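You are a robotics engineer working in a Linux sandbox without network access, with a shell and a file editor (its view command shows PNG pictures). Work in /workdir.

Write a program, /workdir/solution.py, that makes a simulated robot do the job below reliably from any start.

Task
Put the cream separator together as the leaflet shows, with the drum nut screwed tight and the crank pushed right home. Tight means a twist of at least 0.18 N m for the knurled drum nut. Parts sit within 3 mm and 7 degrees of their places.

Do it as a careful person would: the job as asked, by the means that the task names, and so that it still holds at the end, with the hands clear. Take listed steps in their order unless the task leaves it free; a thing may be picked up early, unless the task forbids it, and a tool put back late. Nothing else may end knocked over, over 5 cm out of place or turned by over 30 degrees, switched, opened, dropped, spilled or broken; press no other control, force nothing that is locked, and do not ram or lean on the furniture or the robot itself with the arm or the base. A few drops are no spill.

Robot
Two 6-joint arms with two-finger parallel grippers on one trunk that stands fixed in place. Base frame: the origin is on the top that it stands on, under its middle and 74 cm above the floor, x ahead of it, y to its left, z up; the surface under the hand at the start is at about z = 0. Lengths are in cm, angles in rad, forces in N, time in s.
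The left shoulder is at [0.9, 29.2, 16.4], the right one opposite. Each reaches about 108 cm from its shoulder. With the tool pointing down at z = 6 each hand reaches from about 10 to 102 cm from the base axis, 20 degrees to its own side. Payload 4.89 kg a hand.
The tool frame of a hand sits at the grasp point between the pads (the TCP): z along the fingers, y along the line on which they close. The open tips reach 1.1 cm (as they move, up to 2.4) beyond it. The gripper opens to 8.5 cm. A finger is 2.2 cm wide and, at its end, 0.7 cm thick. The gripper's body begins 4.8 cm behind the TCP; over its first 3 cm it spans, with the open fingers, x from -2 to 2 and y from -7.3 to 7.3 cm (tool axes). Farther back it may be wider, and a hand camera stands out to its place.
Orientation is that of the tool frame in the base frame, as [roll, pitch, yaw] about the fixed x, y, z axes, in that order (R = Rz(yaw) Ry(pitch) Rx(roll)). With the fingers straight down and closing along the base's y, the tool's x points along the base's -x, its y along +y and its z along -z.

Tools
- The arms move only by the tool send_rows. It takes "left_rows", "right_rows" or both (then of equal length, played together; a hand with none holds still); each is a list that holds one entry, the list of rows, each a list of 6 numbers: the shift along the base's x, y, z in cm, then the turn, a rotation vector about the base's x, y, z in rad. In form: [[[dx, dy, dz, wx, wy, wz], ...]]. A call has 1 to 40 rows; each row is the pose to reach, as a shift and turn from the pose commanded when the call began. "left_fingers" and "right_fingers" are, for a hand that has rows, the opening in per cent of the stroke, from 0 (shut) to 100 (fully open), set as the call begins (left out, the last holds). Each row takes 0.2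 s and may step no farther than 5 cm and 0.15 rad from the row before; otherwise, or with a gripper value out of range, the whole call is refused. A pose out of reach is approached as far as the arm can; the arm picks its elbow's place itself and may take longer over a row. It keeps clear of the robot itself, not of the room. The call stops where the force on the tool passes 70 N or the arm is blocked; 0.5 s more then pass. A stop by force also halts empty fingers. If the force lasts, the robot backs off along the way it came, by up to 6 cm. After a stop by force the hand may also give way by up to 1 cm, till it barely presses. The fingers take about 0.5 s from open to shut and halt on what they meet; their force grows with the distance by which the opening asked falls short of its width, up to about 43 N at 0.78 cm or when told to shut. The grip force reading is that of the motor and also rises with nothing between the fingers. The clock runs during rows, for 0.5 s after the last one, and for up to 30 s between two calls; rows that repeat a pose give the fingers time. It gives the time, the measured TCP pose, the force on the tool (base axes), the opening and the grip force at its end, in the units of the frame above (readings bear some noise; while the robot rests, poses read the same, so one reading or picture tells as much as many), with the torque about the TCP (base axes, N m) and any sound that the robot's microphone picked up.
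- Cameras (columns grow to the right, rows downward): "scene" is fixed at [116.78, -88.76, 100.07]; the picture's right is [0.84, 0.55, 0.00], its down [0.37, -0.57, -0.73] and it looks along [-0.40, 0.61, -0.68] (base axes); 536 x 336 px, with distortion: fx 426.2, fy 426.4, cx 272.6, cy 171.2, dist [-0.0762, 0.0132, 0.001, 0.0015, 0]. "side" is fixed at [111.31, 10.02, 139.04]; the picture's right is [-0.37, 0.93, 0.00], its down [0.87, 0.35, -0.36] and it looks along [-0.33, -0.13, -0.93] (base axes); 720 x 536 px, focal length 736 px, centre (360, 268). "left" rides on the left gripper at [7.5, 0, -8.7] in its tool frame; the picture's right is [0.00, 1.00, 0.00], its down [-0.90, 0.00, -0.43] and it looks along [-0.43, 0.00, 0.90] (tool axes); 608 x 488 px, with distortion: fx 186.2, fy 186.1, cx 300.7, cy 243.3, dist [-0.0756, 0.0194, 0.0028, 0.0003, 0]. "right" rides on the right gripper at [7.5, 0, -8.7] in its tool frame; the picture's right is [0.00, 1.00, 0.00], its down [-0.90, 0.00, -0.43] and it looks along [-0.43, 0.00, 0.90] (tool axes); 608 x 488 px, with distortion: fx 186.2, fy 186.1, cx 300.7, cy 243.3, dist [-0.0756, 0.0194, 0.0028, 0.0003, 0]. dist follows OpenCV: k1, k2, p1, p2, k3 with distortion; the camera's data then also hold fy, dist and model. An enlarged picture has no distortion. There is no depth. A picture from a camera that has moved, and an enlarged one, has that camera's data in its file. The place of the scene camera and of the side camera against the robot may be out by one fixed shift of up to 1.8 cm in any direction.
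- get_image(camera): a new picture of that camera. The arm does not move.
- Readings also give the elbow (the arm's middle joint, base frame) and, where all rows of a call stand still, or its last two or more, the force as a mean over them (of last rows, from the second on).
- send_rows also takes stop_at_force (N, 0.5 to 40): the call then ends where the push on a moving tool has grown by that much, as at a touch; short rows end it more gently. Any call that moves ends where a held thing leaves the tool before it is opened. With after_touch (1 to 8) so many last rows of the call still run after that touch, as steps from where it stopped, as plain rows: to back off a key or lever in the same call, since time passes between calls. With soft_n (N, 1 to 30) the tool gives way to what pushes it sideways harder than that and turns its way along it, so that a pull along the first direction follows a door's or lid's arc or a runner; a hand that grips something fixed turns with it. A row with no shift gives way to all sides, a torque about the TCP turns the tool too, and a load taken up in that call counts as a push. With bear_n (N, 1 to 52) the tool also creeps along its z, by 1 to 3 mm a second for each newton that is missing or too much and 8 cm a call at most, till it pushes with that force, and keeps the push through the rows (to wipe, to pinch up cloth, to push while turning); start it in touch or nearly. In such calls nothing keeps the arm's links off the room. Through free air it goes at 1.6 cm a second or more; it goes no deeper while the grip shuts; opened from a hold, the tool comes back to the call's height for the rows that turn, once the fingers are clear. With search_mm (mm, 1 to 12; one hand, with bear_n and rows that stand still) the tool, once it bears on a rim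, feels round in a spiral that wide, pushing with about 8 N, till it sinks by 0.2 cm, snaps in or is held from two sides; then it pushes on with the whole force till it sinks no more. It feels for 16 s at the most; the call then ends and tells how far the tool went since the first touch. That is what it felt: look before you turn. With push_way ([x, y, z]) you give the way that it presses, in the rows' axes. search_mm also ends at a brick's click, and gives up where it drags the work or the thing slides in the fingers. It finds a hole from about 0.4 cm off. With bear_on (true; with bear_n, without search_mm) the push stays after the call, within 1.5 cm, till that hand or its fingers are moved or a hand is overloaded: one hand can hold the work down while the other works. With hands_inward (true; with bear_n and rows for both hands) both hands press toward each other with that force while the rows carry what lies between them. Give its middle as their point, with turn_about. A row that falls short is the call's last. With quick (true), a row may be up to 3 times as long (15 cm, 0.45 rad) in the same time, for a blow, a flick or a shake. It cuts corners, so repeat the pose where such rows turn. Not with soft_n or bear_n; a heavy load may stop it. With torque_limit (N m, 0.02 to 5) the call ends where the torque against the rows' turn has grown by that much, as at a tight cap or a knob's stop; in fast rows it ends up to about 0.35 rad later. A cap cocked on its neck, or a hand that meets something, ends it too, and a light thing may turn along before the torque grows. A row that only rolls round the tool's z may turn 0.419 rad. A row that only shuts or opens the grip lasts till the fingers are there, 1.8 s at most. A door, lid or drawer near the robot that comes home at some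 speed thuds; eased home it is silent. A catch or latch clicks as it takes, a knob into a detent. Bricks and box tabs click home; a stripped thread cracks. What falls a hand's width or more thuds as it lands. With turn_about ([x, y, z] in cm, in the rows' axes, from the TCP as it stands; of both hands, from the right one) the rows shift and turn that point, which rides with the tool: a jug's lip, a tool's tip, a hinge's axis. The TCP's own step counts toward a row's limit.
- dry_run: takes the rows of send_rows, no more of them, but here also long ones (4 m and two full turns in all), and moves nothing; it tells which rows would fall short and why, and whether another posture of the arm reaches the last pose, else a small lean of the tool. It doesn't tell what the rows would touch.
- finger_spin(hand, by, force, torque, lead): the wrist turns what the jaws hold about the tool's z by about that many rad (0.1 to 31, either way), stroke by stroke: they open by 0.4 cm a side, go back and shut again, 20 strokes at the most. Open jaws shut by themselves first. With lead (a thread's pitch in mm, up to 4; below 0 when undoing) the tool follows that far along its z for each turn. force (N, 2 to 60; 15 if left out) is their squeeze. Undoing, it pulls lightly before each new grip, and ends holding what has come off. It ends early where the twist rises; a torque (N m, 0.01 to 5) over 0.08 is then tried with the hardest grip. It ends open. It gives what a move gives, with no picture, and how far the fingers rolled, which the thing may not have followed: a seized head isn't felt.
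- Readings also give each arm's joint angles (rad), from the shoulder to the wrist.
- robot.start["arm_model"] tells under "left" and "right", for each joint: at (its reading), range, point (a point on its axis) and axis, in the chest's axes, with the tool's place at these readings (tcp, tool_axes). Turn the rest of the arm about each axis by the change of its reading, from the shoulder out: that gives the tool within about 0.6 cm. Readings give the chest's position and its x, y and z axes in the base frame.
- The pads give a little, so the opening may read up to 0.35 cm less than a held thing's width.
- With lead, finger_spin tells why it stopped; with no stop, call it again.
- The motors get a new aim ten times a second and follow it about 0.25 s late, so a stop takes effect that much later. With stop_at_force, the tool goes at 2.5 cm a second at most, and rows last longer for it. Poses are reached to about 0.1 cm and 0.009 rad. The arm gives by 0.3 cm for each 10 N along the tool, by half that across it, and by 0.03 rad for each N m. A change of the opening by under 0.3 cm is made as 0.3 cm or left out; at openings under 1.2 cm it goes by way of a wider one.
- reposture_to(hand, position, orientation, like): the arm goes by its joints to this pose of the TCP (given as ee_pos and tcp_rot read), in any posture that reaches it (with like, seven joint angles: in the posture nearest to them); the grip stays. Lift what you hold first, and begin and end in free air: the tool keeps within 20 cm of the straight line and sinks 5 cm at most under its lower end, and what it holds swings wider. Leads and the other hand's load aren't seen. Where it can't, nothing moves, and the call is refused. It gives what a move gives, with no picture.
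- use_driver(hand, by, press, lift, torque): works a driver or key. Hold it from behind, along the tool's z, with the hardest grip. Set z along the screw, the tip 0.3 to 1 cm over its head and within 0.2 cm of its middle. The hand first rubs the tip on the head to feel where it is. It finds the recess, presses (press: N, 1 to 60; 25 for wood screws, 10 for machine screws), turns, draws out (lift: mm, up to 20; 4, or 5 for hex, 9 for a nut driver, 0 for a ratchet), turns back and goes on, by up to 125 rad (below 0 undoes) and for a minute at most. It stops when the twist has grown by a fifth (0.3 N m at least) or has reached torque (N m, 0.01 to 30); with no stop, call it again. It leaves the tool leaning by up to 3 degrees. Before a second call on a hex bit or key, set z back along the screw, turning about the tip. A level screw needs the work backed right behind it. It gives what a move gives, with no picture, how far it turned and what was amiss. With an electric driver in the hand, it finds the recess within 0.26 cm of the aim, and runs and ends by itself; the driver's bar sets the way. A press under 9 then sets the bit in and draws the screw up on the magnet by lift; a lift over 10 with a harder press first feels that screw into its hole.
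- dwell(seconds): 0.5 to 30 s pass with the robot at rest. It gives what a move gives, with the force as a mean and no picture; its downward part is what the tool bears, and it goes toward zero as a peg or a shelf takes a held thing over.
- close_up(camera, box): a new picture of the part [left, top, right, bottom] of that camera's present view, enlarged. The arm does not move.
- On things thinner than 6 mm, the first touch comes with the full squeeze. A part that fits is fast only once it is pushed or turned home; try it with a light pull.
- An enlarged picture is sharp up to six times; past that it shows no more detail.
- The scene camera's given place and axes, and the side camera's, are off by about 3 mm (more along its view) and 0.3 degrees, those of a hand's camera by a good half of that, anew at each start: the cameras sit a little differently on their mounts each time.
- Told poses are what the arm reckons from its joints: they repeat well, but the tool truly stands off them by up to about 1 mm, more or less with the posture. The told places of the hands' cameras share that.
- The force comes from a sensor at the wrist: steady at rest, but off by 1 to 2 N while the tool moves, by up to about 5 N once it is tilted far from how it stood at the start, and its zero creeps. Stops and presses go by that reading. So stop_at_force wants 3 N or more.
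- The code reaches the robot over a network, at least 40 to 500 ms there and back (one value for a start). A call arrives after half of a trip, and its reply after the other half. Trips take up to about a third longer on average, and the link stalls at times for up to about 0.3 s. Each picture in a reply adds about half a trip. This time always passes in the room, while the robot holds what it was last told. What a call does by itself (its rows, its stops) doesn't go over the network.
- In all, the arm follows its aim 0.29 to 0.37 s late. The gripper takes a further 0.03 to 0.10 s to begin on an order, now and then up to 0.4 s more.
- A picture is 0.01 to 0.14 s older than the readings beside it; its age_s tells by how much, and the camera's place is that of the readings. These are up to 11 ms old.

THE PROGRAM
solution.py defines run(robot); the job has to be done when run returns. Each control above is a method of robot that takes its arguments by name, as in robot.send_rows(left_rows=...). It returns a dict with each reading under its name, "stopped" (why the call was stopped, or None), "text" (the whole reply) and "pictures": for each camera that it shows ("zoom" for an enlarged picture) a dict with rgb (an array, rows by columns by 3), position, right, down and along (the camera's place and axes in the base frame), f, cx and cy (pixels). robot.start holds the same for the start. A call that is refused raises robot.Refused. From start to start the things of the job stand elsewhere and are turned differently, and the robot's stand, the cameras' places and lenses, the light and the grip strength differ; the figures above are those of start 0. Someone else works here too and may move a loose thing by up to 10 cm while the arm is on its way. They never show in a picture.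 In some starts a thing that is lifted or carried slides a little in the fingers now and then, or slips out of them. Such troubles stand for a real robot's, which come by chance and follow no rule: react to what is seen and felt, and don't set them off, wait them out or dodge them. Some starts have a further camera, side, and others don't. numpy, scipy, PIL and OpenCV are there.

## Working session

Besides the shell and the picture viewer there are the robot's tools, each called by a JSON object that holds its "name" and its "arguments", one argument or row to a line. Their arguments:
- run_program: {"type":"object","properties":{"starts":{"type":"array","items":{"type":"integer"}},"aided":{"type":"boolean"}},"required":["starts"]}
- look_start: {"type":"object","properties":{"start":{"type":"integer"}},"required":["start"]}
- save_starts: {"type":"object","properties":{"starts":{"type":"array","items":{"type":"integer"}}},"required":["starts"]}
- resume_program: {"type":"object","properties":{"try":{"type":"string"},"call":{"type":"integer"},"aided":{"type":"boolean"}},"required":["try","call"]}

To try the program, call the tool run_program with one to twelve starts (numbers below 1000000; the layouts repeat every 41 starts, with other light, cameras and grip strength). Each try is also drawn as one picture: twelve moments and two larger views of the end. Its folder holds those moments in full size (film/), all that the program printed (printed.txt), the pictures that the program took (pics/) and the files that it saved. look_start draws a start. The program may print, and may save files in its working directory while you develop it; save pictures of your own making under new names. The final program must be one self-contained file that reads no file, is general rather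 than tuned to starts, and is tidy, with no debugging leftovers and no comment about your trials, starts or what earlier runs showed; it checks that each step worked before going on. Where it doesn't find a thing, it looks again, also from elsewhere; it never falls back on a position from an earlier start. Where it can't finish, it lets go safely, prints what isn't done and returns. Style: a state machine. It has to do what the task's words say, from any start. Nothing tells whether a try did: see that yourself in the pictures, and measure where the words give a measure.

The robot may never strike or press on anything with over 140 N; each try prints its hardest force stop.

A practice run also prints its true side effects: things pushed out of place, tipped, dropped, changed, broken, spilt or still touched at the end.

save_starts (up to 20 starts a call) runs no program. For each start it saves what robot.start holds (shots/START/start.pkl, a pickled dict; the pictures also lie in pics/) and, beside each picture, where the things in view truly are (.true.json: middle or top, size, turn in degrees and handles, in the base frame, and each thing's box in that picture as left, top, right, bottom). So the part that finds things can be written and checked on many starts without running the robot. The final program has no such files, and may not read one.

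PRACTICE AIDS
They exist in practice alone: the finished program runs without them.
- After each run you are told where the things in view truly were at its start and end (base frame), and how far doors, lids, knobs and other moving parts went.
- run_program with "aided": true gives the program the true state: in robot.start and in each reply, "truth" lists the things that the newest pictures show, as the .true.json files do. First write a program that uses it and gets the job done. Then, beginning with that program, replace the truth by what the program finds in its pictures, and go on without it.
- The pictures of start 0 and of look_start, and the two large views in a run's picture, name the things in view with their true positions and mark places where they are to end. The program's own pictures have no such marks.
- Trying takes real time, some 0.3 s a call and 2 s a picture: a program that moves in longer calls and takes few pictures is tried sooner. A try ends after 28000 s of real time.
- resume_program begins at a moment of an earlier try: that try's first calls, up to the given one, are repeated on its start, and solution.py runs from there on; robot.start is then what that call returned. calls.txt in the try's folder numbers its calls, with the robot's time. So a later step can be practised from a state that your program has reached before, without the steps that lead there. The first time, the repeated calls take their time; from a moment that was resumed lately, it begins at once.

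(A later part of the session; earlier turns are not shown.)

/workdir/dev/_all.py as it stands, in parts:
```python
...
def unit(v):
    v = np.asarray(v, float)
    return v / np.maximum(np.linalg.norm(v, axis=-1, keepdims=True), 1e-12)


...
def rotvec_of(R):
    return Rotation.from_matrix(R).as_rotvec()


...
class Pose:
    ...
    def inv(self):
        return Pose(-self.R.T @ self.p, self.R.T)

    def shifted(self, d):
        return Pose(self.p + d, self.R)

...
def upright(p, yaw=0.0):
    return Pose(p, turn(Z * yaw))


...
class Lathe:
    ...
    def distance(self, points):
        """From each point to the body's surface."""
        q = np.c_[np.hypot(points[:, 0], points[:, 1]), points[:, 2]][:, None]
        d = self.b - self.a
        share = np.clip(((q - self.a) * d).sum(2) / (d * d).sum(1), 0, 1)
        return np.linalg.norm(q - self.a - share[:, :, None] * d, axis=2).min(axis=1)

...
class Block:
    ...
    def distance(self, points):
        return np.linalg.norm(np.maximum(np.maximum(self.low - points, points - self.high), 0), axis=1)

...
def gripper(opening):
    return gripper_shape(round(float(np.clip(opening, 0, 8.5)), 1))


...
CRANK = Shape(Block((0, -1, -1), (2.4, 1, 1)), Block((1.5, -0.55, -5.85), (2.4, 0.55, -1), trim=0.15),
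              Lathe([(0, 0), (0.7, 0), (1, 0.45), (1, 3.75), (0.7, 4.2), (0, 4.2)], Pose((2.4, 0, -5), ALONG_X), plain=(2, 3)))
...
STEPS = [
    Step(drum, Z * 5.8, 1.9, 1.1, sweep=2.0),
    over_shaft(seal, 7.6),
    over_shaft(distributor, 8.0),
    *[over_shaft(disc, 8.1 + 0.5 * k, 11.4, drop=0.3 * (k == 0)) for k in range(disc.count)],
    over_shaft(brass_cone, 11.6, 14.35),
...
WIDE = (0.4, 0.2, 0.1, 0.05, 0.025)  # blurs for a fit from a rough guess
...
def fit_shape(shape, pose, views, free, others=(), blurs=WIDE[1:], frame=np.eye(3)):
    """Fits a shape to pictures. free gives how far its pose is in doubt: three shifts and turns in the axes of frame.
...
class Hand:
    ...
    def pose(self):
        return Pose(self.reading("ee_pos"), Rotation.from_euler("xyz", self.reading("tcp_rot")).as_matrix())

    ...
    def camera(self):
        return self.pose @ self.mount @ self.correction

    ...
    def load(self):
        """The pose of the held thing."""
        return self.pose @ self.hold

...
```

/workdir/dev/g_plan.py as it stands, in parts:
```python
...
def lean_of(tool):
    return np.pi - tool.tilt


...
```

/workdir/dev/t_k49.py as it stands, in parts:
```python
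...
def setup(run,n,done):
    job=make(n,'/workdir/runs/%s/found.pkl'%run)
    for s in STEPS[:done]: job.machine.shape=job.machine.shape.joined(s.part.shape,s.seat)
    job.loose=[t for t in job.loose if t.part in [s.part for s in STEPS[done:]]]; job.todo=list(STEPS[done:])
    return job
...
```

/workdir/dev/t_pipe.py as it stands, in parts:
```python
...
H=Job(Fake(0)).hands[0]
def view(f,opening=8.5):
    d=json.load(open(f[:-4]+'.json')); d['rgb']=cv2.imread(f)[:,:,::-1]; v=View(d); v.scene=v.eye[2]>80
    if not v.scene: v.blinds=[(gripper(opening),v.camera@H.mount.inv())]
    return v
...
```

View /tmp/q.png

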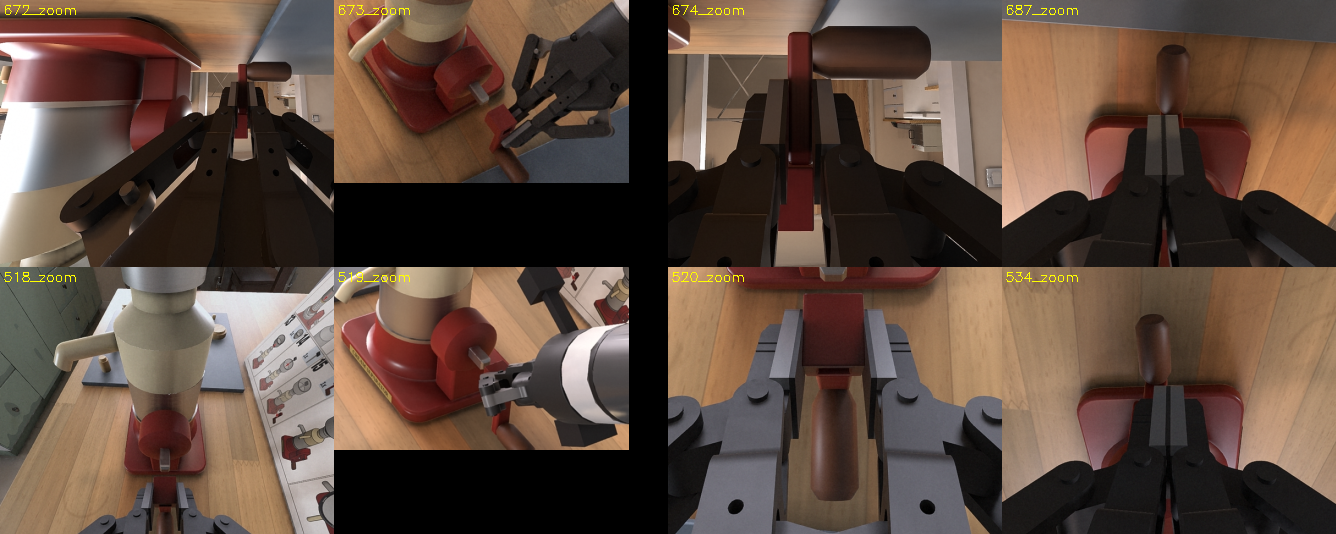

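```bash
cd /workdir/dev; R=../runs/047_start88/pics; python3 ut.py /tmp/q.png 4 0.6 $R/602_zoom.png $R/613_zoom.png $R/620_zoom.png $R/621_zoom.png $R/633_zoom.png $R/634_zoom.png $R/640_zoom.png $R/653_zoom.png; awk '$2>1540 && $2<1712' ../runs/047_start88/calls.txt | awk '{printf "%s:%s%s ",$1,$2,($4=="close_up"?"P":"")}'; grep -n "^FLOAT\|^TANK\|^CHAMBER\|^STOPPER\|^CREAM_SPOUT" -A3 b_parts.py; grep -n "def creep" -B30 -A40 e_hand.py | sed -n 1,110p
```

```text
537:1541.1 538:1544.8 539:1544.9P 540:1545.5P 541:1545.9P 542:1550.4 543:1552.1 544:1554.1 545:1556.1 546:1556.3P 547:1556.8P 548:1563.7 549:1568.1 550:1568.3P 551:1572.1 552:1574.9 553:1576.5 554:1578.4 555:1583.1 556:1587.9 557:1588.0P 558:1588.7P 559:1589.2P 560:1594.3 561:1595.9 562:1597.9 563:1598.1P 564:1598.7P 565:1604.3 566:1604.5P 567:1609.1 568:1609.3P 569:1620.0 570:1622.4 571:1626.4 572:1628.0 573:1629.9 574:1634.1 575:1638.8 576:1639.0P 577:1639.6P 578:1640.1P 579:1645.7 580:1647.6 581:1649.6 582:1651.6 583:1651.8P 584:1652.3P 585:1662.8 586:1663.0P 587:1667.3 588:1667.4P 589:1679.0 590:1681.8 591:1683.3 592:1685.3 593:1692.7 594:1698.1 595:1698.3P 596:1698.8P 597:1699.4P 598:1704.3 599:1706.0 600:1707.6 601:1709.6 602:1709.8P 603:1710.5P 75:CREAM_SPOUT = Shape(
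76-    Lathe([(4.11, 0), (4.3, 0), (4.3, 3.55), (2.42, 4.85), (2.42, 5.92), (2.18, 5.92), (2.06, 5.77), (2.06, 4.85),
77-           (4.01, 3.45), (4.01, 0.15), (4.11, 0)], plain=(8,)),
78-    rod((4.2, 0, 2.6), (9.15, 0, 2.05), 0.68), rod((9.15, 0, 2.05), (10.1, 0, 1), 0.68))
79:CHAMBER = Shape(Lathe([(0, 0), (1.85, 0), (2.03, 0.3), (2.03, 0.7), (2.9, 0.7), (2.9, 3.18), (2.78, 3.3), (2.6, 3.3),
80-                       (2.6, 1), (0, 1)], plain=(2,)))
81:FLOAT = Shape(Lathe([(0, 0), (2.05, 0), (2.2, 0.15), (2.2, 0.82), (2.05, 1.02), (0.6, 1.02), (0.6, 1.9), (0.5, 2),
82-                     (0, 2)]))
83:TANK = Shape(Lathe([(0, 0.8), (3.05, 0.8), (3.11, 0), (3.35, 0), (3.35, 0.8), (6.28, 2.73), (6.7, 6.2), (6.83, 6.4),
84-                    (6.67, 6.6), (6.5, 6.35), (6.08, 2.78), (3.08, 1), (0.9, 1), (0.9, 2.6), (0.62, 2.6), (0.62, 1),
85-                    (0, 1)], plain=(6, 8)))
86:STOPPER = Shape(Lathe([(0, 0), (0.33, 0), (0.5, 0.3), (0.5, 6.3)]), Block((-1.7, -0.57, 6.3), (1.7, 0.57, 7.5), trim=0.15))
87-# The crank's origin is the mouth of its socket; x runs out along the shaft, z from the handle to the hub.
88-CRANK = Shape(Block((0, -1, -1), (2.4, 1, 1)), Block((1.5, -0.55, -5.85), (2.4, 0.55, -1), trim=0.15),
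89-              Lathe([(0, 0), (0.7, 0), (1, 0.45), (1, 3.75), (0.7, 4.2), (0, 4.2)], Pose((2.4, 0, -5), ALONG_X), plain=(2, 3)))
49-        """The pose of the held thing."""
50-        return self.pose @ self.hold
51-
52-    def play(self, poses, opening=None, **options):
53-        """Sends poses as rows. Gives why the hand stopped early, or None."""
54-        if opening is not None:
55-            options[f"{self.side}_fingers"] = float(np.clip(opening / 8.5 * 100, 0, 100))
56-        start = self.pose
57-        while poses:
58-            rows = []
59-            for pose in poses[:40]:
60-                w = rotvec_of(pose.R @ start.R.T)
61-                if rows and np.linalg.norm(w) > 2.9:
62-                    break
63-                rows.append([float(v) for v in np.r_[pose.p - start.p, w]])
64-            stopped = self.link.call("send_rows", **{f"{self.side}_rows": [rows]}, **options)["stopped"]
65-            if stopped:
66-                self.slipped |= "left the tool" in stopped
67-                return stopped
68-            poses, start = poses[len(rows):], poses[len(rows) - 1]
69-        return None
70-
71-    def move(self, *legs, step=4.0, opening=None, **options):
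72-        """Goes through legs, each a pose or a list of poses, easing off at the end of each."""
73-        poses, here = [], self.pose
74-        for leg in legs:
75-            poses += eased([here] + (leg if isinstance(leg, list) else [leg]), step)
76-            here = poses[-1]
77-        return self.play(poses + [here], opening, **options)
78-
79:    def creep(self, goal, way, marks=(), force=4.0):
80-        """Goes to goal against the direction way till the tool meets something; slowly at the end and at marks."""
81-        left = float((self.pose.p - goal.p) @ way)
82-        poses = eased([self.pose, goal.shifted(way * left)], 0.6)
83-        while left > 0:
84-            slow = min(abs(left - mark) for mark in (0, *marks))
85-            left = max(left - np.clip(slow - 0.35, 0.1, 0.45), 0)
86-            poses.append(goal.shifted(way * left))
87-        return self.play(poses + [goal], stop_at_force=force)
88-
89-    def bear(self, way, force, rows=5, **options):
90-        """Presses along way with this force."""
91-        return self.play([self.pose] * rows, bear_n=force, push_way=[float(v) for v in way], **options)
92-
93-    def fingers(self, opening):
94-        return self.play([self.pose] * 3, opening)
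95-
96-    def look(self, points, margin=1.0):
97-        """An enlarged picture that takes in these points."""
98-        f, centre, size = self.lens
99-        q = self.camera.inv()(np.atleast_2d(points))
100-        depth = np.maximum(q[:, 2:], 3.0)
101-        pixels, pad = centre + f * q[:, :2] / depth, f * margin / depth
102-        low, high = np.clip((pixels - pad).min(axis=0), 0, size), np.clip((pixels + pad).max(axis=0), 0, size)
103-        half = size / 2 * np.clip(((high - low) / size).max(), 1 / 6, 1)
104-        middle = np.clip((low + high) / 2, half, size - half)
105-        box = [int(round(v)) for v in np.r_[middle - half, middle + half]]
106-        view = View(self.link.call("close_up", camera=self.side, box=box)["pictures"]["zoom"], self.correction)
107-        view.blinds = self.blinds[:1]
108-        return view
109-
110-
111-class Onlooker:
112-    """The fixed scene camera. Its told place is off, so each picture is lined up on the machine."""
113-
114-    def __init__(self, link):
115-        self.link, self.whole = link, View(link.robot.start["pictures"]["scene"])
116-        self.error = None  # by how much things seem shifted
117-
118-    def look(self, point, machine, blinds, others=()):
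119-        """A list of one enlarged picture round a point near the machine, or of none if it can't be lined up."""
```

View /tmp/q.png

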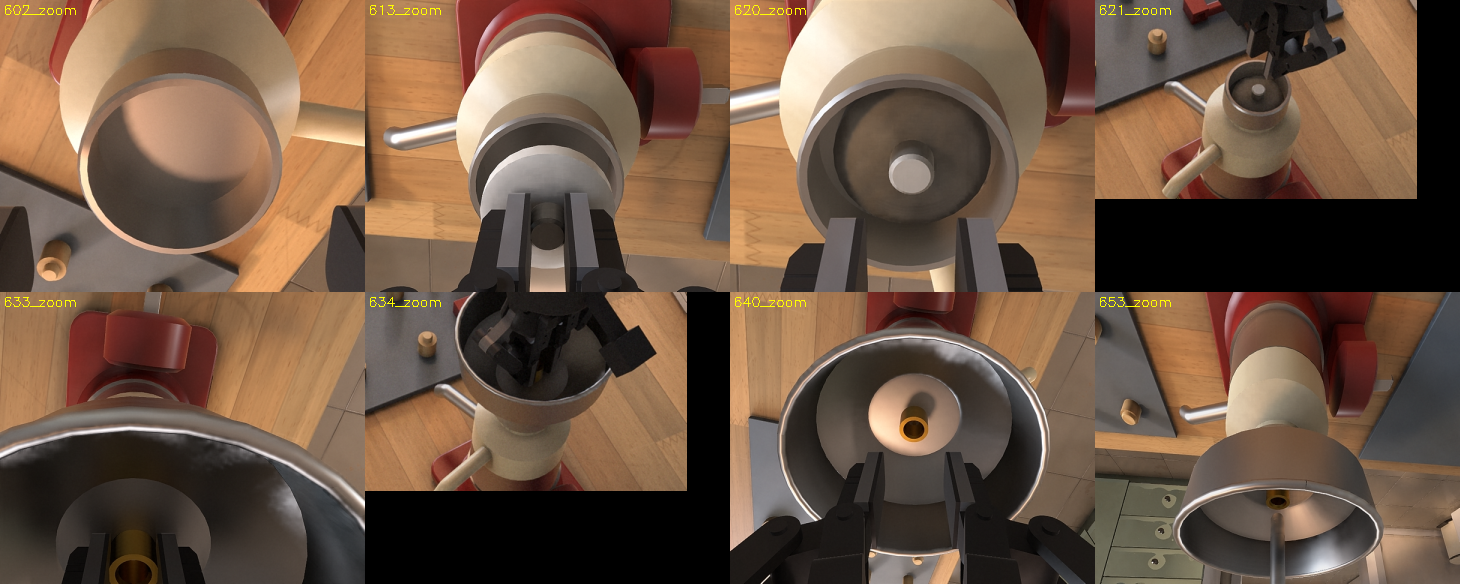

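```bash
cd /workdir/dev; cat t_k49.py | head -30; sed -n 1,48p e_hand.py; grep -n "def plan_route" -B62 -A62 g_plan.py
```

```text
from t_plan import *
def setup(run,n,done):
    job=make(n,'/workdir/runs/%s/found.pkl'%run)
    for s in STEPS[:done]: job.machine.shape=job.machine.shape.joined(s.part.shape,s.seat)
    job.loose=[t for t in job.loose if t.part in [s.part for s in STEPS[done:]]]; job.todo=list(STEPS[done:])
    return job
if __name__=='__main__':
  for run,n in (('044_start49',49),('044_start47',47)):
    J=setup(run,n,len(STEPS)-1); J.hand=J.hands[1]
    t=J.loose[0]; plan=J.best_grasp(t); h=J.hand
    print(plan.cost,plan.tool.p,plan.joints.round(2))
    J.stand_off(plan,t,3.5); print(h.pose.p,h.joints.round(2)); sp=J.space()
    def rep(j):
        m,r=h.arm.links(j); e=sp.solid.query(m)[0]-r; k=e.argmin(); d=sp.paper.query(m)[0]-r; i=d.argmin()
        return 'solid %.1f sphere %d/%d r%.1f %s pt %s | paper %.1f sph %d'%(e[k],k,len(m),r[k],m[k].round(1),sp.solid.data[sp.solid.query(m[k])[1]].round(1),d[i],i)
    print(rep(h.joints))
    for yaw in (1.2,-1.2,.6,-.6):
        aside=h.pose.turned(turn(Z*yaw),t.middle); j=h.arm.solve(aside,h.joints)
        if j is None: continue
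        legs=plan_route(sp,aside,None,j); print(yaw,aside.p.round(2),j.round(2),rep(j),legs and len(legs))
        if legs:
            jj=h.joints
            for leg in legs:
                for P in (leg if isinstance(leg,list) else [leg]):
                    jj=h.arm.solve(P,jj); print('    ',P.p.round(1),jj.round(2),rep(jj))


class Hand:
    """One arm with its gripper and camera."""

    def __init__(self, link, side):
        self.link, self.side = link, side
        start = link.robot.start
        self.arm = Arm(start, side)
        picture = start["pictures"][side]
        self.lens = float(picture["f"]), np.array([picture["cx"], picture["cy"]]), np.array(picture["rgb"].shape[1::-1])
        self.mount = self.pose.inv() @ View(picture).camera
        self.correction = Pose()  # of the camera's place on its mount
        self.bias = np.zeros(3)  # by how much this arm reckons things to lie off from where the right one does
        self.held = None  # the thing in the fingers
        self.hold = Pose()  # its pose in the tool's frame
        self.slipped = False  # whether the robot has felt it leave the fingers

    def reading(self, name):
        return np.array(self.link.last[f"{self.side}_{name}"], float)

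    @property
    def pose(self):
        return Pose(self.reading("ee_pos"), Rotation.from_euler("xyz", self.reading("tcp_rot")).as_matrix())

    @property
    def joints(self):
        return self.reading("joint angles")[Arm.JOINTS]

    @property
    def opening(self):
        return float(self.reading("gripper_width"))

    @property
    def force(self):
        return self.reading("mean force" if f"{self.side}_mean force" in self.link.last else "contact_force")

    @property
    def camera(self):
        return self.pose @ self.mount @ self.correction

    @property
    def blinds(self):
        """What of this arm may hide things from a camera."""
        return [(gripper(self.opening), self.pose), (Balls(*self.arm.links(self.joints)), Pose())]

    @property
    def load(self):
301-        for more, tool, grip in grasps(thing, grips):
302-            more += 1.5 * sum(np.trace(tool.R @ other.R.T) > 2.75 for other in shunned)
303-            self.advance(self.grasp(space, thing, tool, grip, cost + more, chain))
304-
305-    def grasp(self, space, thing, tool, grip, cost, chain):
306-        yield cost
307-        hold = tool.inv() @ thing.pose
308-        seating = self.seating(space, grip, hold)
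309-        ahead = seating if seating < np.inf else self.DETOUR + min(self.outlooks)
310-        yield cost + ahead
311-        plan = self.key(space, hold) not in self.visited and plan_grasp(space, thing, tool, grip)
312-        if plan:
313-            cost, chain = cost + plan.cost - self.FAIR * bool(chain), (*chain, plan)
314-            yield cost + ahead - 0.25
315-            if seating < np.inf:
316-                self.chain, self.cost = chain, cost + seating
317-            else:
318-                self.put(space, grip, plan.hold, cost, chain)
319-
320-    def put(self, space, grip, hold, cost=0.0, chain=()):
321-        """Adds the ways to put the held part down in one of its rests. It may topple the last of the way."""
322-        if self.key(space, hold) in self.visited:
323-            return
324-        self.visited.add(self.key(space, hold))
325-        for rank, rest in enumerate(self.rests):
326-            if not self.part.period:
327-                rest = rest @ turn(Z * (heading(-rest[2]) - heading(hold.R[2])))
328-            fingers, rights = rest @ hold.R[2], self.part.rights * (rest[2, 2] > 0.99)
329-            lean = np.arccos(np.clip(-fingers[2], -1, 1))
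330-            for topple in {max(lean - limit, 0) for limit in np.radians([58, 70]) if lean - limit <= rights}:
331-                R = turn(unit(np.cross(fingers, -Z)) * topple) @ rest
332-                for (spot, more), yaw in itertools.product(self.spots, np.arange(12) * FULL / 12):
333-                    more += self.DETOUR + 3 * topple + 5 * max(lean - topple - 1.02, 0)
334-                    held, lying = (resting(self.part.shape, turn(Z * yaw) @ axes, gap) for axes, gap in ((R, 0.15), (rest, 0)))
335-                    held, lying = (pose.shifted(spot - pose(self.part.shape.middle) * [1, 1, 0]) for pose in (held, lying))
336-                    self.advance(self.release(space, grip, hold, rank, held, lying, cost + more, chain))
337-
338-    def release(self, space, grip, hold, rank, held, lying, cost, chain):
339-        yield cost + self.outlooks[rank]
340-        place = self.key(rank, lying)
341-        if place not in self.places:
342-            thing = Thing(self.part, lying)
343-            clear = space.tree.query(thing.points[::3], distance_upper_bound=1)[0].min() > 0.8
344-            self.places[place] = self.onward(thing, self.spaces, min(self.outlooks) + self.DETOUR) if clear else None
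345-        ahead, charged = self.places[place], -1
346-        if ahead is None:
347-            return
348-        while charged < self.followed[rank] and place not in self.visited:
349-            charged = self.followed[rank]
350-            yield cost + ahead + 0.5 * charged
351-        joints = chain[-1].joints if chain else space.hand.joints
352-        plan = place not in self.visited and plan_release(space, grip, hold, [held], 3 * Z, joints)
353-        if plan:
354-            cost, self.aside = cost + plan.cost - self.FAIR, self.aside or plan
355-            yield cost + ahead + 0.5 * charged
356-            if place not in self.visited:
357-                self.visited.add(place)
358-                self.followed[rank] += 1
359-                for taker in self.spaces:
360-                    self.take(taker, Thing(self.part, lying), self.part.grips, cost + 0.5 * (taker is not space), (*chain, plan))
361-
362-
363:def plan_route(space, goal, opening, joints=None):
364-    """Legs that take the hand, and what it holds, up, across and down to goal by the lowest clear way; or None.
365-
366-    Where no straight way across is clear, it goes round. An arm that starts with too little room has to gain some.
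367-    """
368-    hand, arm = space.hand, space.arm
369-    joints = arm.solve(goal, joints)
370-    if joints is None or space.arm_room(joints)[0] < 0.5:
371-        return None
372-    allowed, cramped = max(space.arm_room(end)[1] for end in (hand.joints, joints)) + 0.5, space.arm_room(hand.joints)[0] - 0.2
373-    body = np.vstack([gripper(width).points[::7] for width in {hand.opening, hand.opening if opening is None else opening}])
374-    palm = body[body[:, 2] < -4.5]
375-    if hand.held:
376-        body = np.vstack([body, hand.hold(hand.held.shape.points[::3])])
377-
378-    def corners(pose, seed):
379-        arm_room, palm_room, clear = min(space.arm_room(seed)[0] - 0.2, 0), min(space.room(pose(palm)) - 0.3, 1), False
380-        for rise in [1.5 * i for i in range(21)]:
381-            corner = pose.shifted(Z * rise)
382-            seed, room = arm.solve(corner, seed, -0.01) if rise else seed, space.room(corner(body))
383-            if seed is None or space.arm_room(seed)[0] < arm_room or space.room(corner(palm)) < palm_room or (clear and room < 0.4):
384-                return
385-            clear |= room > 0.5
386-            if room > 0.5 and rise in (0, 1.5, 3, 4.5, 7.5, 12, 16.5, 22.5, 30):
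387-                yield rise, corner, seed
388-
389-    def across(first, last):
390-        (_, a, from_joints), (_, b, to_joints) = first, last
391-        count = int(max(np.linalg.norm(b.p - a.p) / 2, np.abs(to_joints - from_joints).max() / 0.15)) + 2
392-        between = np.linspace(from_joints, to_joints, count + 1)[1:-1]
393-        poses = [arm.chain(joints)[2] for joints in between]
394-        for i in sorted(range(len(poses)), key=lambda i: (i % 4, abs(i - count / 2))):
395-            from_ends = min(np.linalg.norm(poses[i].p - end.p) + 8 * np.linalg.norm(rotvec_of(poses[i].R @ end.R.T))
396-                            for end in (a, b))
397-            room, brush = space.arm_room(between[i])
398-            needed = min(cramped + 0.1 * np.linalg.norm(poses[i].p - hand.pose.p), 0.3)
399-            if space.room(poses[i](body)) < min(0.4 + 0.3 * from_ends, 2) or room < needed or brush > allowed:
400-                return None
401-        return [*poses, b]
402-
403-    def detours(pairs):
404-        chance = np.random.default_rng(0)
405-        for spread in np.linspace(0.1, 0.6, 400 if pairs else 0):
406-            first, last = pairs[chance.integers(len(pairs))]
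407-            via = first[2] + chance.uniform(0.2, 0.8) * (last[2] - first[2]) + chance.normal(0, spread, 6) * [1, 1, 1, 1, 0.5, 0.5]
408-            pose = arm.chain(via)[2]
409-            if lean_of(pose) < STEEPEST and arm.solve(pose, via) is not None and space.room(pose(body)) > 2.5:
410-                yield first, (0, pose, via), last
411-
412-    starts = list(corners(hand.pose, hand.joints)) or [(0, hand.pose, hand.joints)]
413-    pairs = sorted(itertools.product(starts, corners(goal, joints)), key=lambda pair: pair[0][0] + pair[1][0])
414-    for stops in itertools.chain(pairs, detours(pairs)):
415-        paths = list(itertools.takewhile(bool, itertools.starmap(across, zip(stops, stops[1:]))))
416-        if len(paths) == len(stops) - 1:
417-            return [stops[0][1]] * (stops[0][0] > 0) + paths + [goal] * (stops[-1][0] > 0)
418-    return None
```

```bash
cd /workdir/dev; cat > t_r88.py <<'E'
from t_pipe import *
from t_k49 import setup
J=setup('044_start47',47,len(STEPS)-1)
R='/workdir/runs/047_start88/pics/'
v=view(R+'674_zoom.png'); tool=v.camera@H.mount.inv()
M=upright((60.74,0.42,0),np.radians(96)); J.machine.pose=M
print('tool in machine',(M.inv()@tool).p.round(2),'\n',(M.inv()@tool).R.round(2), 'lean',np.degrees(lean_of(tool)))
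seat=M@STEPS[-1].seat; way=M.R[:,0]
load0=seat.shifted(way*3.5)
f=fit_shape(CRANK,load0,[view(R+'674_zoom.png',0.9),view(R+'672_zoom.png',0.9)],(.3,.3,.3,.05,.05,.05),blurs=WIDE); print('crank',f.support,(M.inv()@f.pose).p.round(2),np.degrees(rotvec_of(M.R.T@f.pose.R)).round(1))
hold=tool.inv()@f.pose; print('hold',hold.p.round(2))
for out in (3.5,2.1,1.2,0.8,0.4,0.1):
    t=seat.shifted(way*out)@hold.inv()
    s='out %.1f '%out
    for w in (0.9,1.6):
        pts=t(gripper(w).points); d=J.machine.shape.distance(M,pts); k=d.argmin(); s+=' w%.1f room %.2f at %s low %.2f'%(w,d[k],M.inv()(pts[k]).round(1),pts[:,2].min())
    print(s)
    ld=seat.shifted(way*out); o=-t.R[:,2]; path=[t.shifted(a*unit(o*[1,1,0])) for a in (0,.5,1,1.5,2)]; path+=[path[-1].shifted(o*a) for a in (1,2,3,4)]
    print('    crank room',[round(float(CRANK.distance(ld,p(gripper(1.6).points)).min()),2) for p in path],' machine',[round(float(J.machine.shape.distance(M,p(gripper(1.6).points)).min()),2) for p in path])
v=view(R+'687_zoom.png'); t2=M.inv()@v.camera@H.mount.inv(); print('check tool',t2.p.round(2),t2.R.round(2))
E
python3 t_r88.py; grep -n "def plan_push" -A22 g_plan.py; grep -n "def plan_release" -A28 g_plan.py; grep -n "def plan_seating" -A22 g_plan.py
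```

```text
tool in machine [14.49  2.06  6.02] 
 [[ 0.01  1.   -0.  ]
 [ 0.58 -0.01 -0.82]
 [-0.82  0.   -0.58]] lean 54.749272950110004
crank 0.6534259121985441 [12.47 -0.41  7.68] [-0.1 -0.5  0.9]
hold [-2.79 -2.    1.07]
out 3.5  w0.9 room 2.08 at [12.5  1.3  6. ] low 3.17 w1.6 room 1.82 at [12.2  1.3  6. ] low 3.17
    crank room [0.3, 0.3, 0.42, 0.85, 1.33, 1.77, 2.49, 3.3, 4.11]  machine [1.82, 2.03, 2.27, 2.55, 2.88, 3.13, 3.63, 4.31, 4.92]
out 2.1  w0.9 room 1.31 at [11.1  1.3  6. ] low 3.17 w1.6 room 1.11 at [9.  3.7 8.3] low 3.17
    crank room [0.3, 0.3, 0.42, 0.85, 1.33, 1.77, 2.49, 3.3, 4.11]  machine [1.11, 1.39, 1.66, 1.95, 2.22, 2.5, 2.85, 3.31, 3.9]
out 1.2  w0.9 room 0.82 at [8.9 3.5 7.9] low 3.17 w1.6 room 0.70 at [8.5 3.5 7.9] low 3.17
    crank room [0.3, 0.3, 0.42, 0.85, 1.33, 1.77, 2.49, 3.3, 4.11]  machine [0.7, 1.2, 1.43, 1.47, 1.58, 1.76, 2.14, 2.68, 3.22]
out 0.8  w0.9 room 0.68 at [8.5 3.5 7.9] low 3.17 w1.6 room 0.65 at [8.6 3.4 8.1] low 3.17
    crank room [0.3, 0.3, 0.42, 0.85, 1.33, 1.77, 2.49, 3.3, 4.11]  machine [0.65, 0.99, 1.03, 1.08, 1.2, 1.42, 1.87, 2.37, 2.96]
out 0.4  w0.9 room 0.63 at [8.5 3.4 8.1] low 3.17 w1.6 room 0.52 at [8.6 3.2 8. ] low 3.17
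    crank room [0.3, 0.3, 0.42, 0.85, 1.33, 1.77, 2.49, 3.3, 4.11]  machine [0.52, 0.59, 0.63, 0.7, 0.85, 1.13, 1.62, 2.08, 2.73]
out 0.1  w0.9 room 0.54 at [8.7 3.2 8. ] low 3.17 w1.6 room 0.25 at [8.8 0.9 5.7] low 3.17
    crank room [0.3, 0.3, 0.42, 0.85, 1.33, 1.77, 2.49, 3.3, 4.11]  machine [0.25, 0.29, 0.33, 0.4, 0.62, 0.97, 1.37, 1.89, 2.59]
check tool [15.22 -0.47 11.51] [[ 0.99 -0.02 -0.15]
 [-0.02 -1.    0.  ]
 [-0.15 -0.   -0.99]]
136:def plan_push(space, point, way, back):
137-    """How to push on the crank's hub at a point with the side of the shut fingers, against way, from back away.
138-
139-    The tips reach down past the hub, so that they can't wedge in its hole.
140-    """
141-    tips, plans = gripper(0.0).points[gripper(0.0).points[:, 2] > tip_reach(0.0) - 0.01], []
142-    for lean, aside, roll in itertools.product((0.08, 0.15, 0.3, 0.6, 0.9), (0, 0.6, -0.6, 1.2, -1.2), (1, -1)):
143-        tool = Pose(R=turn(Z * (heading(way) + aside)) @ turn(Y * lean) @ DOWN @ np.diag([roll, roll, 1]))
144-        depth = tool(tips) @ way
145-        tool = tool.shifted(point - Z * 1.1 - tool(tips)[depth < depth.min() + 0.05].mean(axis=0))
146-        posture = space.posture(tool, [way * back, way * 0.6 + 3 * Z])
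147-        if posture and space.gripper_room(tool.shifted(way * 0.5), 0.0) > 0.5:
148-            moves = 0.1 * np.abs(posture[0] - space.hand.joints).sum()
149-            plans.append(Plan(posture[1] + 3 * lean + 3 * abs(aside) + moves, space.hand, tool, posture[0]))
150-    return min(plans, key=lambda plan: plan.cost, default=None)
151-
152-
153-def plan_pour(space, hold, spots):
154-    """Where to roll a held thing over about the tool's axis, as low over one of these spots as can be; or None."""
155-    body, plans = gripper(6.0).points[::7], []
156-    body = np.vstack([body @ turn(Z * angle) for angle in np.arange(12) * FULL / 12])
157-    for (spot, cost), yaw in itertools.product(spots, np.arange(12) * FULL / 12):
158-        R = turn(Z * yaw) @ hold.R.T
86:def plan_release(space, grip, hold, poses, back, joints, sweep=0.0, good=0.0):
87-    """The best of these poses in which to let a held thing go. It comes to them from back (a vector) away."""
88-    tools = [pose @ hold.inv() for pose in poses]
89-    start, best = space.arm.chain(joints)[2], None
90-    tools.sort(key=lambda tool: np.linalg.norm(rotvec_of(tool.R @ start.R.T)))
91-    for tool in tools:
92-        if lean_of(tool) > STEEPEST or space.headroom(tool(gripper(grip.open).hull)) < 0.05:
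93-            continue
94-        posture = space.posture(tool, [back + unit(back), 5 * grip.way_out(tool)], sweep)
95-        if posture is None:
96-            continue
97-        cost = posture[1] + 0.08 * np.abs(posture[0] - joints).sum() + 0.3 * lean_of(tool)
98-        if best and cost >= best.cost:
99-            continue
100-        shifts = [0.3 * unit(back), 0.35 * back, 0.7 * back, back, 3 * grip.way_out(tool)]
101-        room = min(space.gripper_room(tool.shifted(shift), grip.open) for shift in shifts)
102-        body = gripper(grip.open).points[::5]
103-        cost += crowding(room, 0.5) + crowding(space.room(tool(body[body[:, 2] < -4.5])), 2)
104-        if room > 0.08 and (best is None or cost < best.cost):
105-            best = Plan(cost, space.hand, tool, posture[0], grip, hold)
106-            if cost < good:
107-                break
108-    return best
109-
110-
111-def plan_seating(space, grip, hold, step, machine, joints, good=0.0):
112-    """How to bring a held part to its place on the machine (a pose). One that is to be turned is held end on."""
113-    if step.sweep and hold.axis[2] > -0.99:
114-        return None
111:def plan_seating(space, grip, hold, step, machine, joints, good=0.0):
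112-    """How to bring a held part to its place on the machine (a pose). One that is to be turned is held end on."""
113-    if step.sweep and hold.axis[2] > -0.99:
114-        return None
115-    drop = step.drop + grip.drop
116-    seat = machine @ step.seat.shifted(step.way * drop)
117-    poses = [seat @ Pose(R=turn(Z * yaw)) for yaw in np.arange(0, FULL - 0.01, step.part.period or np.pi / 8)]
118-    return plan_release(space, grip, hold, poses, machine.R @ step.way * (step.travel - drop), joints, step.sweep, good)
119-
120-
121-def plan_foot(space, goal, joints):
122-    """A low pose on the way to a high goal, from which the hand can rise straight up with what it holds; or None."""
123-    hand, plans = space.hand, []
124-    load = hand.hold(hand.held.shape.points[::3])
125-    body, apart = np.vstack([gripper(hand.opening).points[::7], load]), (hand.load.p - (goal @ hand.hold).p) * [1, 1, 0]
126-    depths = np.arange(0, goal(load)[:, 2].min() - max(hand.pose(load)[:, 2].min(), 5.5), 1.5)
127-    for out, aside in itertools.product(np.arange(7, min(np.linalg.norm(apart) - 2, 20), 2.5), (0, 0.5, -0.5, 1, -1)):
128-        column = [goal.shifted(turn(Z * aside) @ unit(apart) * out - Z * depth) for depth in depths]
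129-        column = list(itertools.takewhile(lambda tool: space.room(tool(body)) > 2.2, column))
130-        posture = len(column) > 3 and space.posture(column[-1], [Z * 0.75 * len(column)])
131-        if posture and abs(posture[0][5] - joints[5]) < 1.5:
132-            plans.append(Plan(posture[1] + 0.2 * out + abs(aside) - len(column), hand, column[-1], posture[0]))
133-    return min(plans, key=lambda plan: plan.cost, default=None)
```

```bash
cd /workdir/runs; for r in 04[456]_start*; do awk -v r=$r '/^[A-Z_]+ /{st=$1" "$2; first=1} st=="AIM crank" && first && /fit /{print r, $0; first=0}' $r/log.txt | cut -c1-120 | head -3; done; echo; for r in 04[456]_start*; do awk -v r=$r '/^[A-Z_]+ /{st=$1" "$2} (st=="INSERT crank"||st=="SLIDE_ON crank") && /search/{print r, $0}' $r/log.txt | cut -c1-260 | head -2; done
```

```text
044_start43       fit machine s0.40 n512 d[-0.27, -0.53, -0.03] -> [57.17, 10.39, -0.22] y10 t0.0  #230
044_start45       fit machine s0.38 n595 d[-0.0, 0.38, -0.1] -> [51.97, 2.17, -0.1] y28 t0.0  #342
044_start47       fit machine s0.44 n543 d[-0.3, -0.09, -0.08] -> [60.59, 0.41, -0.06] y95 t0.0  #230
044_start49       fit machine s0.41 n186 d[-0.05, 0.33, 0.03] -> [57.48, 13.9, -0.03] y-93 t0.0  #227
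044_start52       fit machine s0.54 n129 d[0.05, 0.34, 0.03] -> [48.03, 19.62, 0.0] y-64 t0.0  #242
044_start52       fit machine s0.45 n543 d[0.17, -0.24, -0.03] -> [48.13, 19.47, -0.05] y-64 t0.0  #283
044_start54       fit machine s0.37 n570 d[-0.18, 0.06, -0.0] -> [43.99, 9.9, -0.07] y90 t0.0  #226
044_start55       fit machine s0.39 n607 d[-0.1, -0.08, 0.09] -> [55.41, 11.76, -0.09] y95 t0.0  #220
044_start56       fit machine s0.37 n612 d[0.16, -0.22, -0.01] -> [52.23, 5.7, -0.05] y-53 t0.0  #227
044_start60       fit machine s0.37 n625 d[-0.25, 0.16, -0.03] -> [50.39, 5.03, -0.09] y86 t0.0  #238
044_start63       fit machine s0.28 n372 d[0.27, 0.46, 0.04] -> [51.2, 6.13, 0.04] y174 t0.0  #289
045_start64       fit machine s0.29 n315 d[-0.05, -0.08, 0.16] -> [51.54, 8.5, -0.0] y32 t0.0  #308
045_start65       fit machine s0.34 n610 d[0.01, 0.06, 0.0] -> [55.37, 10.78, -0.04] y86 t0.0  #235
045_start67       fit machine s0.48 n50 d[-0.15, -0.16, 0.0] -> [54.3, 12.9, -0.02] y136 t0.0  #225
045_start68       fit machine s0.35 n302 d[-0.1, 0.02, 0.06] -> [56.16, 1.57, 0.04] y172 t0.0  #228
045_start71       fit machine s0.50 n130 d[0.23, -0.15, -0.05] -> [56.56, 7.91, 0.06] y120 t0.0  #234
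045_start71       fit machine s0.52 n462 d[-0.05, -0.03, 0.0] -> [55.76, 8.98, -0.0] y120 t0.0  #277
045_start73       fit machine s0.38 n608 d[0.03, 0.02, 0.06] -> [46.07, 3.47, -0.1] y78 t0.0  #244
045_start74       fit machine s0.40 n600 d[0.05, 0.12, -0.01] -> [56.24, 6.64, -0.04] y69 t0.0  #363
045_start76       fit machine s0.29 n184 d[0.02, -0.11, -0.01] -> [53.85, 9.57, 0.17] y90 t0.0  #233
045_start77       fit machine s0.28 n319 d[-0.35, 0.12, 0.11] -> [61.3, 17.58, -0.05] y-121 t0.0  #235
046_start78       fit machine s0.45 n185 d[-0.03, -0.01, -0.02] -> [55.22, 11.45, -0.14] y-96 t0.0  #241
046_start79       fit machine s0.32 n543 d[0.08, -0.12, -0.04] -> [56.24, 2.75, -0.11] y93 t0.0  #851
046_start80       fit machine s0.43 n531 d[0.07, 0.19, -0.07] -> [50.06, 6.14, -0.04] y86 t0.0  #246
046_start82       fit machine s0.56 n131 d[-0.11, -0.17, -0.02] -> [50.39, 10.05, -0.02] y-86 t0.0  #234
046_start83       fit machine s0.40 n501 d[-0.1, -0.12, -0.02] -> [49.45, 14.79, -0.1] y11 t0.0  #284
046_start85       fit machine s0.36 n305 d[-0.21, -0.21, 0.02] -> [50.08, 8.41, -0.0] y24 t0.0  #234
046_start87       fit machine s0.31 n567 d[0.13, 0.02, -0.01] -> [49.54, 0.31, -0.04] y83 t0.0  #258
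046_start89       fit machine s0.38 n614 d[0.03, 0.05, -0.07] -> [55.28, 8.94, -0.05] y95 t0.0  #288
046_start91       fit machine s0.41 n502 d[0.0, -0.07, -0.05] -> [60.6, 1.67, 0.01] y-26 t0.0  #229
046_start93       fit machine s0.49 n167 d[-0.03, 0.04, 0.01] -> [48.08, 19.69, -0.03] y-64 t0.0  #237

044_start54     c450  {bear_n: 8.0, search_mm: 3.0} -> [43.9, 20.9, 8.84] w1.99 F[-3.5, 8.0, -0.7] T[-0.31, -0.24, 0.21] load [43.9, 18.59, 7.41] y90 t1.3 the left tool went since the first touch: [-0.19, -0.05, 0.0] | stopped in row 5 (left hand): it sank and
044_start60     c509  {bear_n: 8.0, search_mm: 3.0} -> [50.15, 16.49, 8.52] w1.99 F[-0.5, 0.7, -5.5] T[0.08, 0.24, 0.29] load [49.93, 13.61, 7.41] y87 t0.8 the left tool went since the first touch: [-1.09, 0.0, 0.06]
044_start63     c559  {bear_n: 8.0, search_mm: 3.0} -> [39.93, 4.81, 5.7] w0.87 F[-6.4, 0.4, 1.6] T[-0.27, 0.1, -0.04] load [42.08, 7.04, 7.46] y175 t1.8 the right tool went since the first touch: [-0.04, -0.06, 0.04]
045_start67     c444  {bear_n: 8.0, search_mm: 3.0} -> [46.64, 20.4, 9.18] w1.99 F[-3.6, 4.3, 0.0] T[-0.2, -0.01, -0.01] load [48.01, 19.01, 7.38] y136 t1.6 the left tool went since the first touch: [1.48, -1.8, -0.01] | stopped in row 5 (left hand): it sank a
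045_start71     c476  {bear_n: 8.0, search_mm: 3.0} -> [50.78, 17.71, 8.86] w2.00 F[-1.6, 4.4, -4.8] T[0.0, -0.16, 0.12] load [52.13, 15.59, 7.46] y120 t0.8 the left tool went since the first touch: [0.04, 0.02, -0.07] | stopped in row 5 (left hand): it sank a
045_start71     c531  {bear_n: 8.0, search_mm: 3.0} -> [52.21, 19.35, 5.87] w0.88 F[-4.2, 3.6, -0.2] T[0.12, -0.12, 0.0] load [51.34, 16.58, 7.4] y119 t1.5 the left tool went since the first touch: [0.04, 0.0, 0.01] | stopped in row 5 (left hand): it sank and 
045_start74     c640  {bear_n: 8.0, search_mm: 3.0} -> [59.21, 17.61, 8.58] w2.00 F[-0.7, 6.0, 0.4] T[0.27, -0.04, 0.5] load [58.33, 15.05, 7.37] y70 t1.2 the left tool went since the first touch: [-0.93, 0.39, 0.0]
045_start76     c441  {bear_n: 8.0, search_mm: 3.0} -> [53.99, 21.05, 8.79] w1.99 F[-1.1, 5.6, -3.2] T[-0.29, -0.18, 0.17] load [53.95, 18.48, 7.43] y90 t0.9 the left tool went since the first touch: [0.1, -2.17, -0.14] | stopped in row 5 (left hand): it sank 
045_start77     c490  {bear_n: 8.0, search_mm: 3.0} -> [57.66, 7.1, 5.87] w0.88 F[-1.1, -5.4, 3.8] T[-0.12, -0.34, -0.11] load [56.68, 10.09, 7.46] y-119 t0.6 the right tool went since the first touch: [1.01, 2.11, 0.0] | stopped in row 5 (right hand): it sank
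046_start83     c611  {bear_n: 8.0, search_mm: 3.0} -> [59.6, 18.85, 5.66] w0.92 F[2.2, 0.6, -2.8] T[0.0, -0.15, 0.27] load [58.17, 16.43, 7.3] y11 t1.0 the left tool went since the first touch: [-0.01, 0.02, -0.04] | stopped in row 5 (left hand): it sank and 
046_start85     c473  {bear_n: 8.0, search_mm: 3.0} -> [59.16, 14.8, 5.65] w0.90 F[6.5, 0.2, -1.2] T[0.49, 0.1, 0.08] load [58.25, 12.12, 7.57] y26 t1.9 the left tool went since the first touch: [-0.1, -0.09, -0.08]
046_start89     c627  {bear_n: 8.0, search_mm: 3.0} -> [53.61, 20.48, 8.33] w2.02 F[-0.1, 5.5, -3.2] T[-0.4, 0.15, 0.0] load [53.99, 17.56, 7.55] y95 t0.4 the left tool went since the first touch: [-0.62, -0.1, 0.02]
046_start91     c486  {bear_n: 8.0, search_mm: 3.0} -> [71.11, -1.09, 5.78] w0.92 F[4.0, -0.8, -1.3] T[0.09, 0.08, -0.1] load [68.47, -2.3, 7.37] y-26 t1.1 the left tool went since the first touch: [-1.93, 0.9, -0.05] | stopped in row 5 (left hand): it sank an
```

```bash
cd /workdir/dev; grep -n "SHAFT_LEVEL\b" b_parts.py | head -3; grep -n "^STAND" -A8 b_parts.py; ls ../shots | tr '\n' ' '; python3 - <<'E'
import json,glob
f=sorted(glob.glob('/workdir/shots/6/*.true.json')+glob.glob('/workdir/shots/6/pics/*.true.json'))[0]; d=json.load(open(f)); print(f,str(d)[:500])
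E
cd ../runs; awk '/^AIM crank/{p=1} p{print} /^CHECK crank/{exit}' 044_start60/log.txt | cut -c1-250 | head -30
```

```text
46:SHAFT_LEVEL = 7.5  # of the crank shaft
53:    Block((8.6, -0.5, SHAFT_LEVEL - 0.5), (SHAFT_END, 0.5, SHAFT_LEVEL + 0.5)),
54:    Lathe([(0, 5.6), (2.8, 5.9), (2.8, 8.4), (0, 8.8)], Pose((0, 0, SHAFT_LEVEL), ALONG_X)),
49:STAND = Shape(
50-    Lathe([(4.6, 1.4), (4.6, 5.0), (4.65, 5.0), (4.65, SEAT_LEVEL), (3.98, SEAT_LEVEL), (3.98, 6.3), (3.82, 6.5),
51-           (3.68, 6.5), (3.68, SEAT_LEVEL), (0, SEAT_LEVEL)], plain=(0, 1)),
52-    Block((-0.5, -0.5, SEAT_LEVEL), (0.5, 0.5, 6.7)),
53-    Block((8.6, -0.5, SHAFT_LEVEL - 0.5), (SHAFT_END, 0.5, SHAFT_LEVEL + 0.5)),
54-    Lathe([(0, 5.6), (2.8, 5.9), (2.8, 8.4), (0, 8.8)], Pose((0, 0, SHAFT_LEVEL), ALONG_X)),
55-    Block((5.75, -1.77, 1.4), (8.45, 1.77, 5.4)),
56-    Block((-6.4, -6.2, 0.2), (8.8, 6.2, 1.35), trim=1.8))
57-DRUM = Shape(
0 1 10 11 12 13 14 15 16 17 18 19 2 20 21 22 23 24 25 26 27 28 29 3 30 31 32 33 34 35 36 37 38 39 4 5 6 7 8 9 /workdir/shots/6/pics/000_left.true.json {'time_s': 0.0, 'things': [{'name': 'separator stand', 'centre': [60.5, 2.7, 5.2], 'size': [17.6, 12.4, 10.3], 'yaw': 96.0, 'tilt': 0, 'foot_top_z': [0.0, 10.3], 'box': [213, 193, 303, 257]}, {'name': 'drum bottom', 'centre': [44.4, -43.6, 5.7], 'size': [6.2, 6.0, 9.8], 'yaw': 90.0, 'tilt': 0, 'foot_top_z': [0.8, 10.6], 'box': [-75, 109, 11, 163]}, {'name': 'drum seal', 'centre': [44.4, -35.2, 1.9], 'size': [6.1, 6.1, 0.4], 'yaw': 90.0, 'tilt': 0, 'foot_top_z': [1.7, 2.1], 'box': [12, 120, 64, 1
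AIM crank left t=1664 c504
      fit machine s0.37 n625 d[-0.25, 0.16, -0.03] -> [50.39, 5.03, -0.09] y86 t0.0  #238
      onlook 1 [-0.5, -1.4, 0.02] s0.34 n446 cpu0.5
      fit crank s0.45 n199 d[-0.07, -0.02, -0.27] -> [51.31, 17.09, 7.16] y87 t0.9 err [-0.11, 0.02, -0.09] t0 #239
      fit crank s0.45 n196 d[-0.08, -0.03, 0.31] -> [51.3, 17.08, 7.13] y87 t1.1 err [-0.11, 0.02, -0.1] t0 #240
      fit crank s0.44 n200 d[-0.08, -0.06, -0.49] -> [51.31, 17.09, 7.17] y87 t0.8 err [-0.11, 0.03, -0.08] t0 #241
      fit crank s0.45 n197 d[-0.08, -0.03, -0.04] -> [51.31, 17.09, 7.14] y87 t1.1 err [-0.11, 0.03, -0.09] t0 #242
      fit crank s0.45 n194 d[-0.08, -0.05, 0.86] -> [51.3, 17.06, 7.09] y87 t1.3 err [-0.11, 0.01, -0.14] t0 #243
      fit crank s0.18 n133 d[-0.1, -0.19, 0.04] -> [51.28, 16.82, 7.38] y89 t20.0 err [-0.43, -1.31, -0.88] t0 #244
      fit crank s0.44 n194 d[-0.1, -0.32, 0.73] -> [51.3, 17.08, 7.12] y87 t1.3 err [-0.11, 0.02, -0.11] t0 #245
INSERT crank left t=1664 c507
    c508  {stop_at_force: 4.0} -> [51.38, 18.51, 8.46] w1.99 F[-1.3, -4.6, -3.8] T[-0.07, 0.05, 0.12] load [51.14, 15.61, 7.4] y86 t0.3 
    c509  {bear_n: 8.0, search_mm: 3.0} -> [50.15, 16.49, 8.52] w1.99 F[-0.5, 0.7, -5.5] T[0.08, 0.24, 0.29] load [49.93, 13.61, 7.41] y87 t0.8 the left tool went since the first touch: [-1.09, 0.0, 0.06]
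RELEASE crank left t=1691 c510
    c511  {left_fingers: 35.29} -> [50.22, 17.66, 8.47] w3.04 F[-1.1, -5.1, -3.1] T[-0.07, 0.09, 0.08] load [49.97, 14.77, 7.38] y86 t0.4 
PUSH_HOME crank left t=1695 c512
    c513  {left_fingers: 0.0} -> [50.85, 20.58, 12.88] w0.00 F[-1.4, -1.6, -0.4] T[0.18, -0.12, 0.07]  
    c514  {left_fingers: 0.0} -> [51.46, 20.3, 8.91] w0.00 F[-1.0, -1.6, 0.4] T[0.22, -0.07, 0.03]  
    c515  {stop_at_force: 4.0} -> [51.34, 18.55, 9.04] w0.00 F[-1.2, -0.1, -0.2] T[0.19, -0.12, 0.03]  
    c516  {bear_n: 10.0} -> [51.24, 17.79, 8.99] w0.00 F[-0.7, 1.4, 0.5] T[0.17, -0.1, 0.04]  
CHECK crank left t=1714 c517
```

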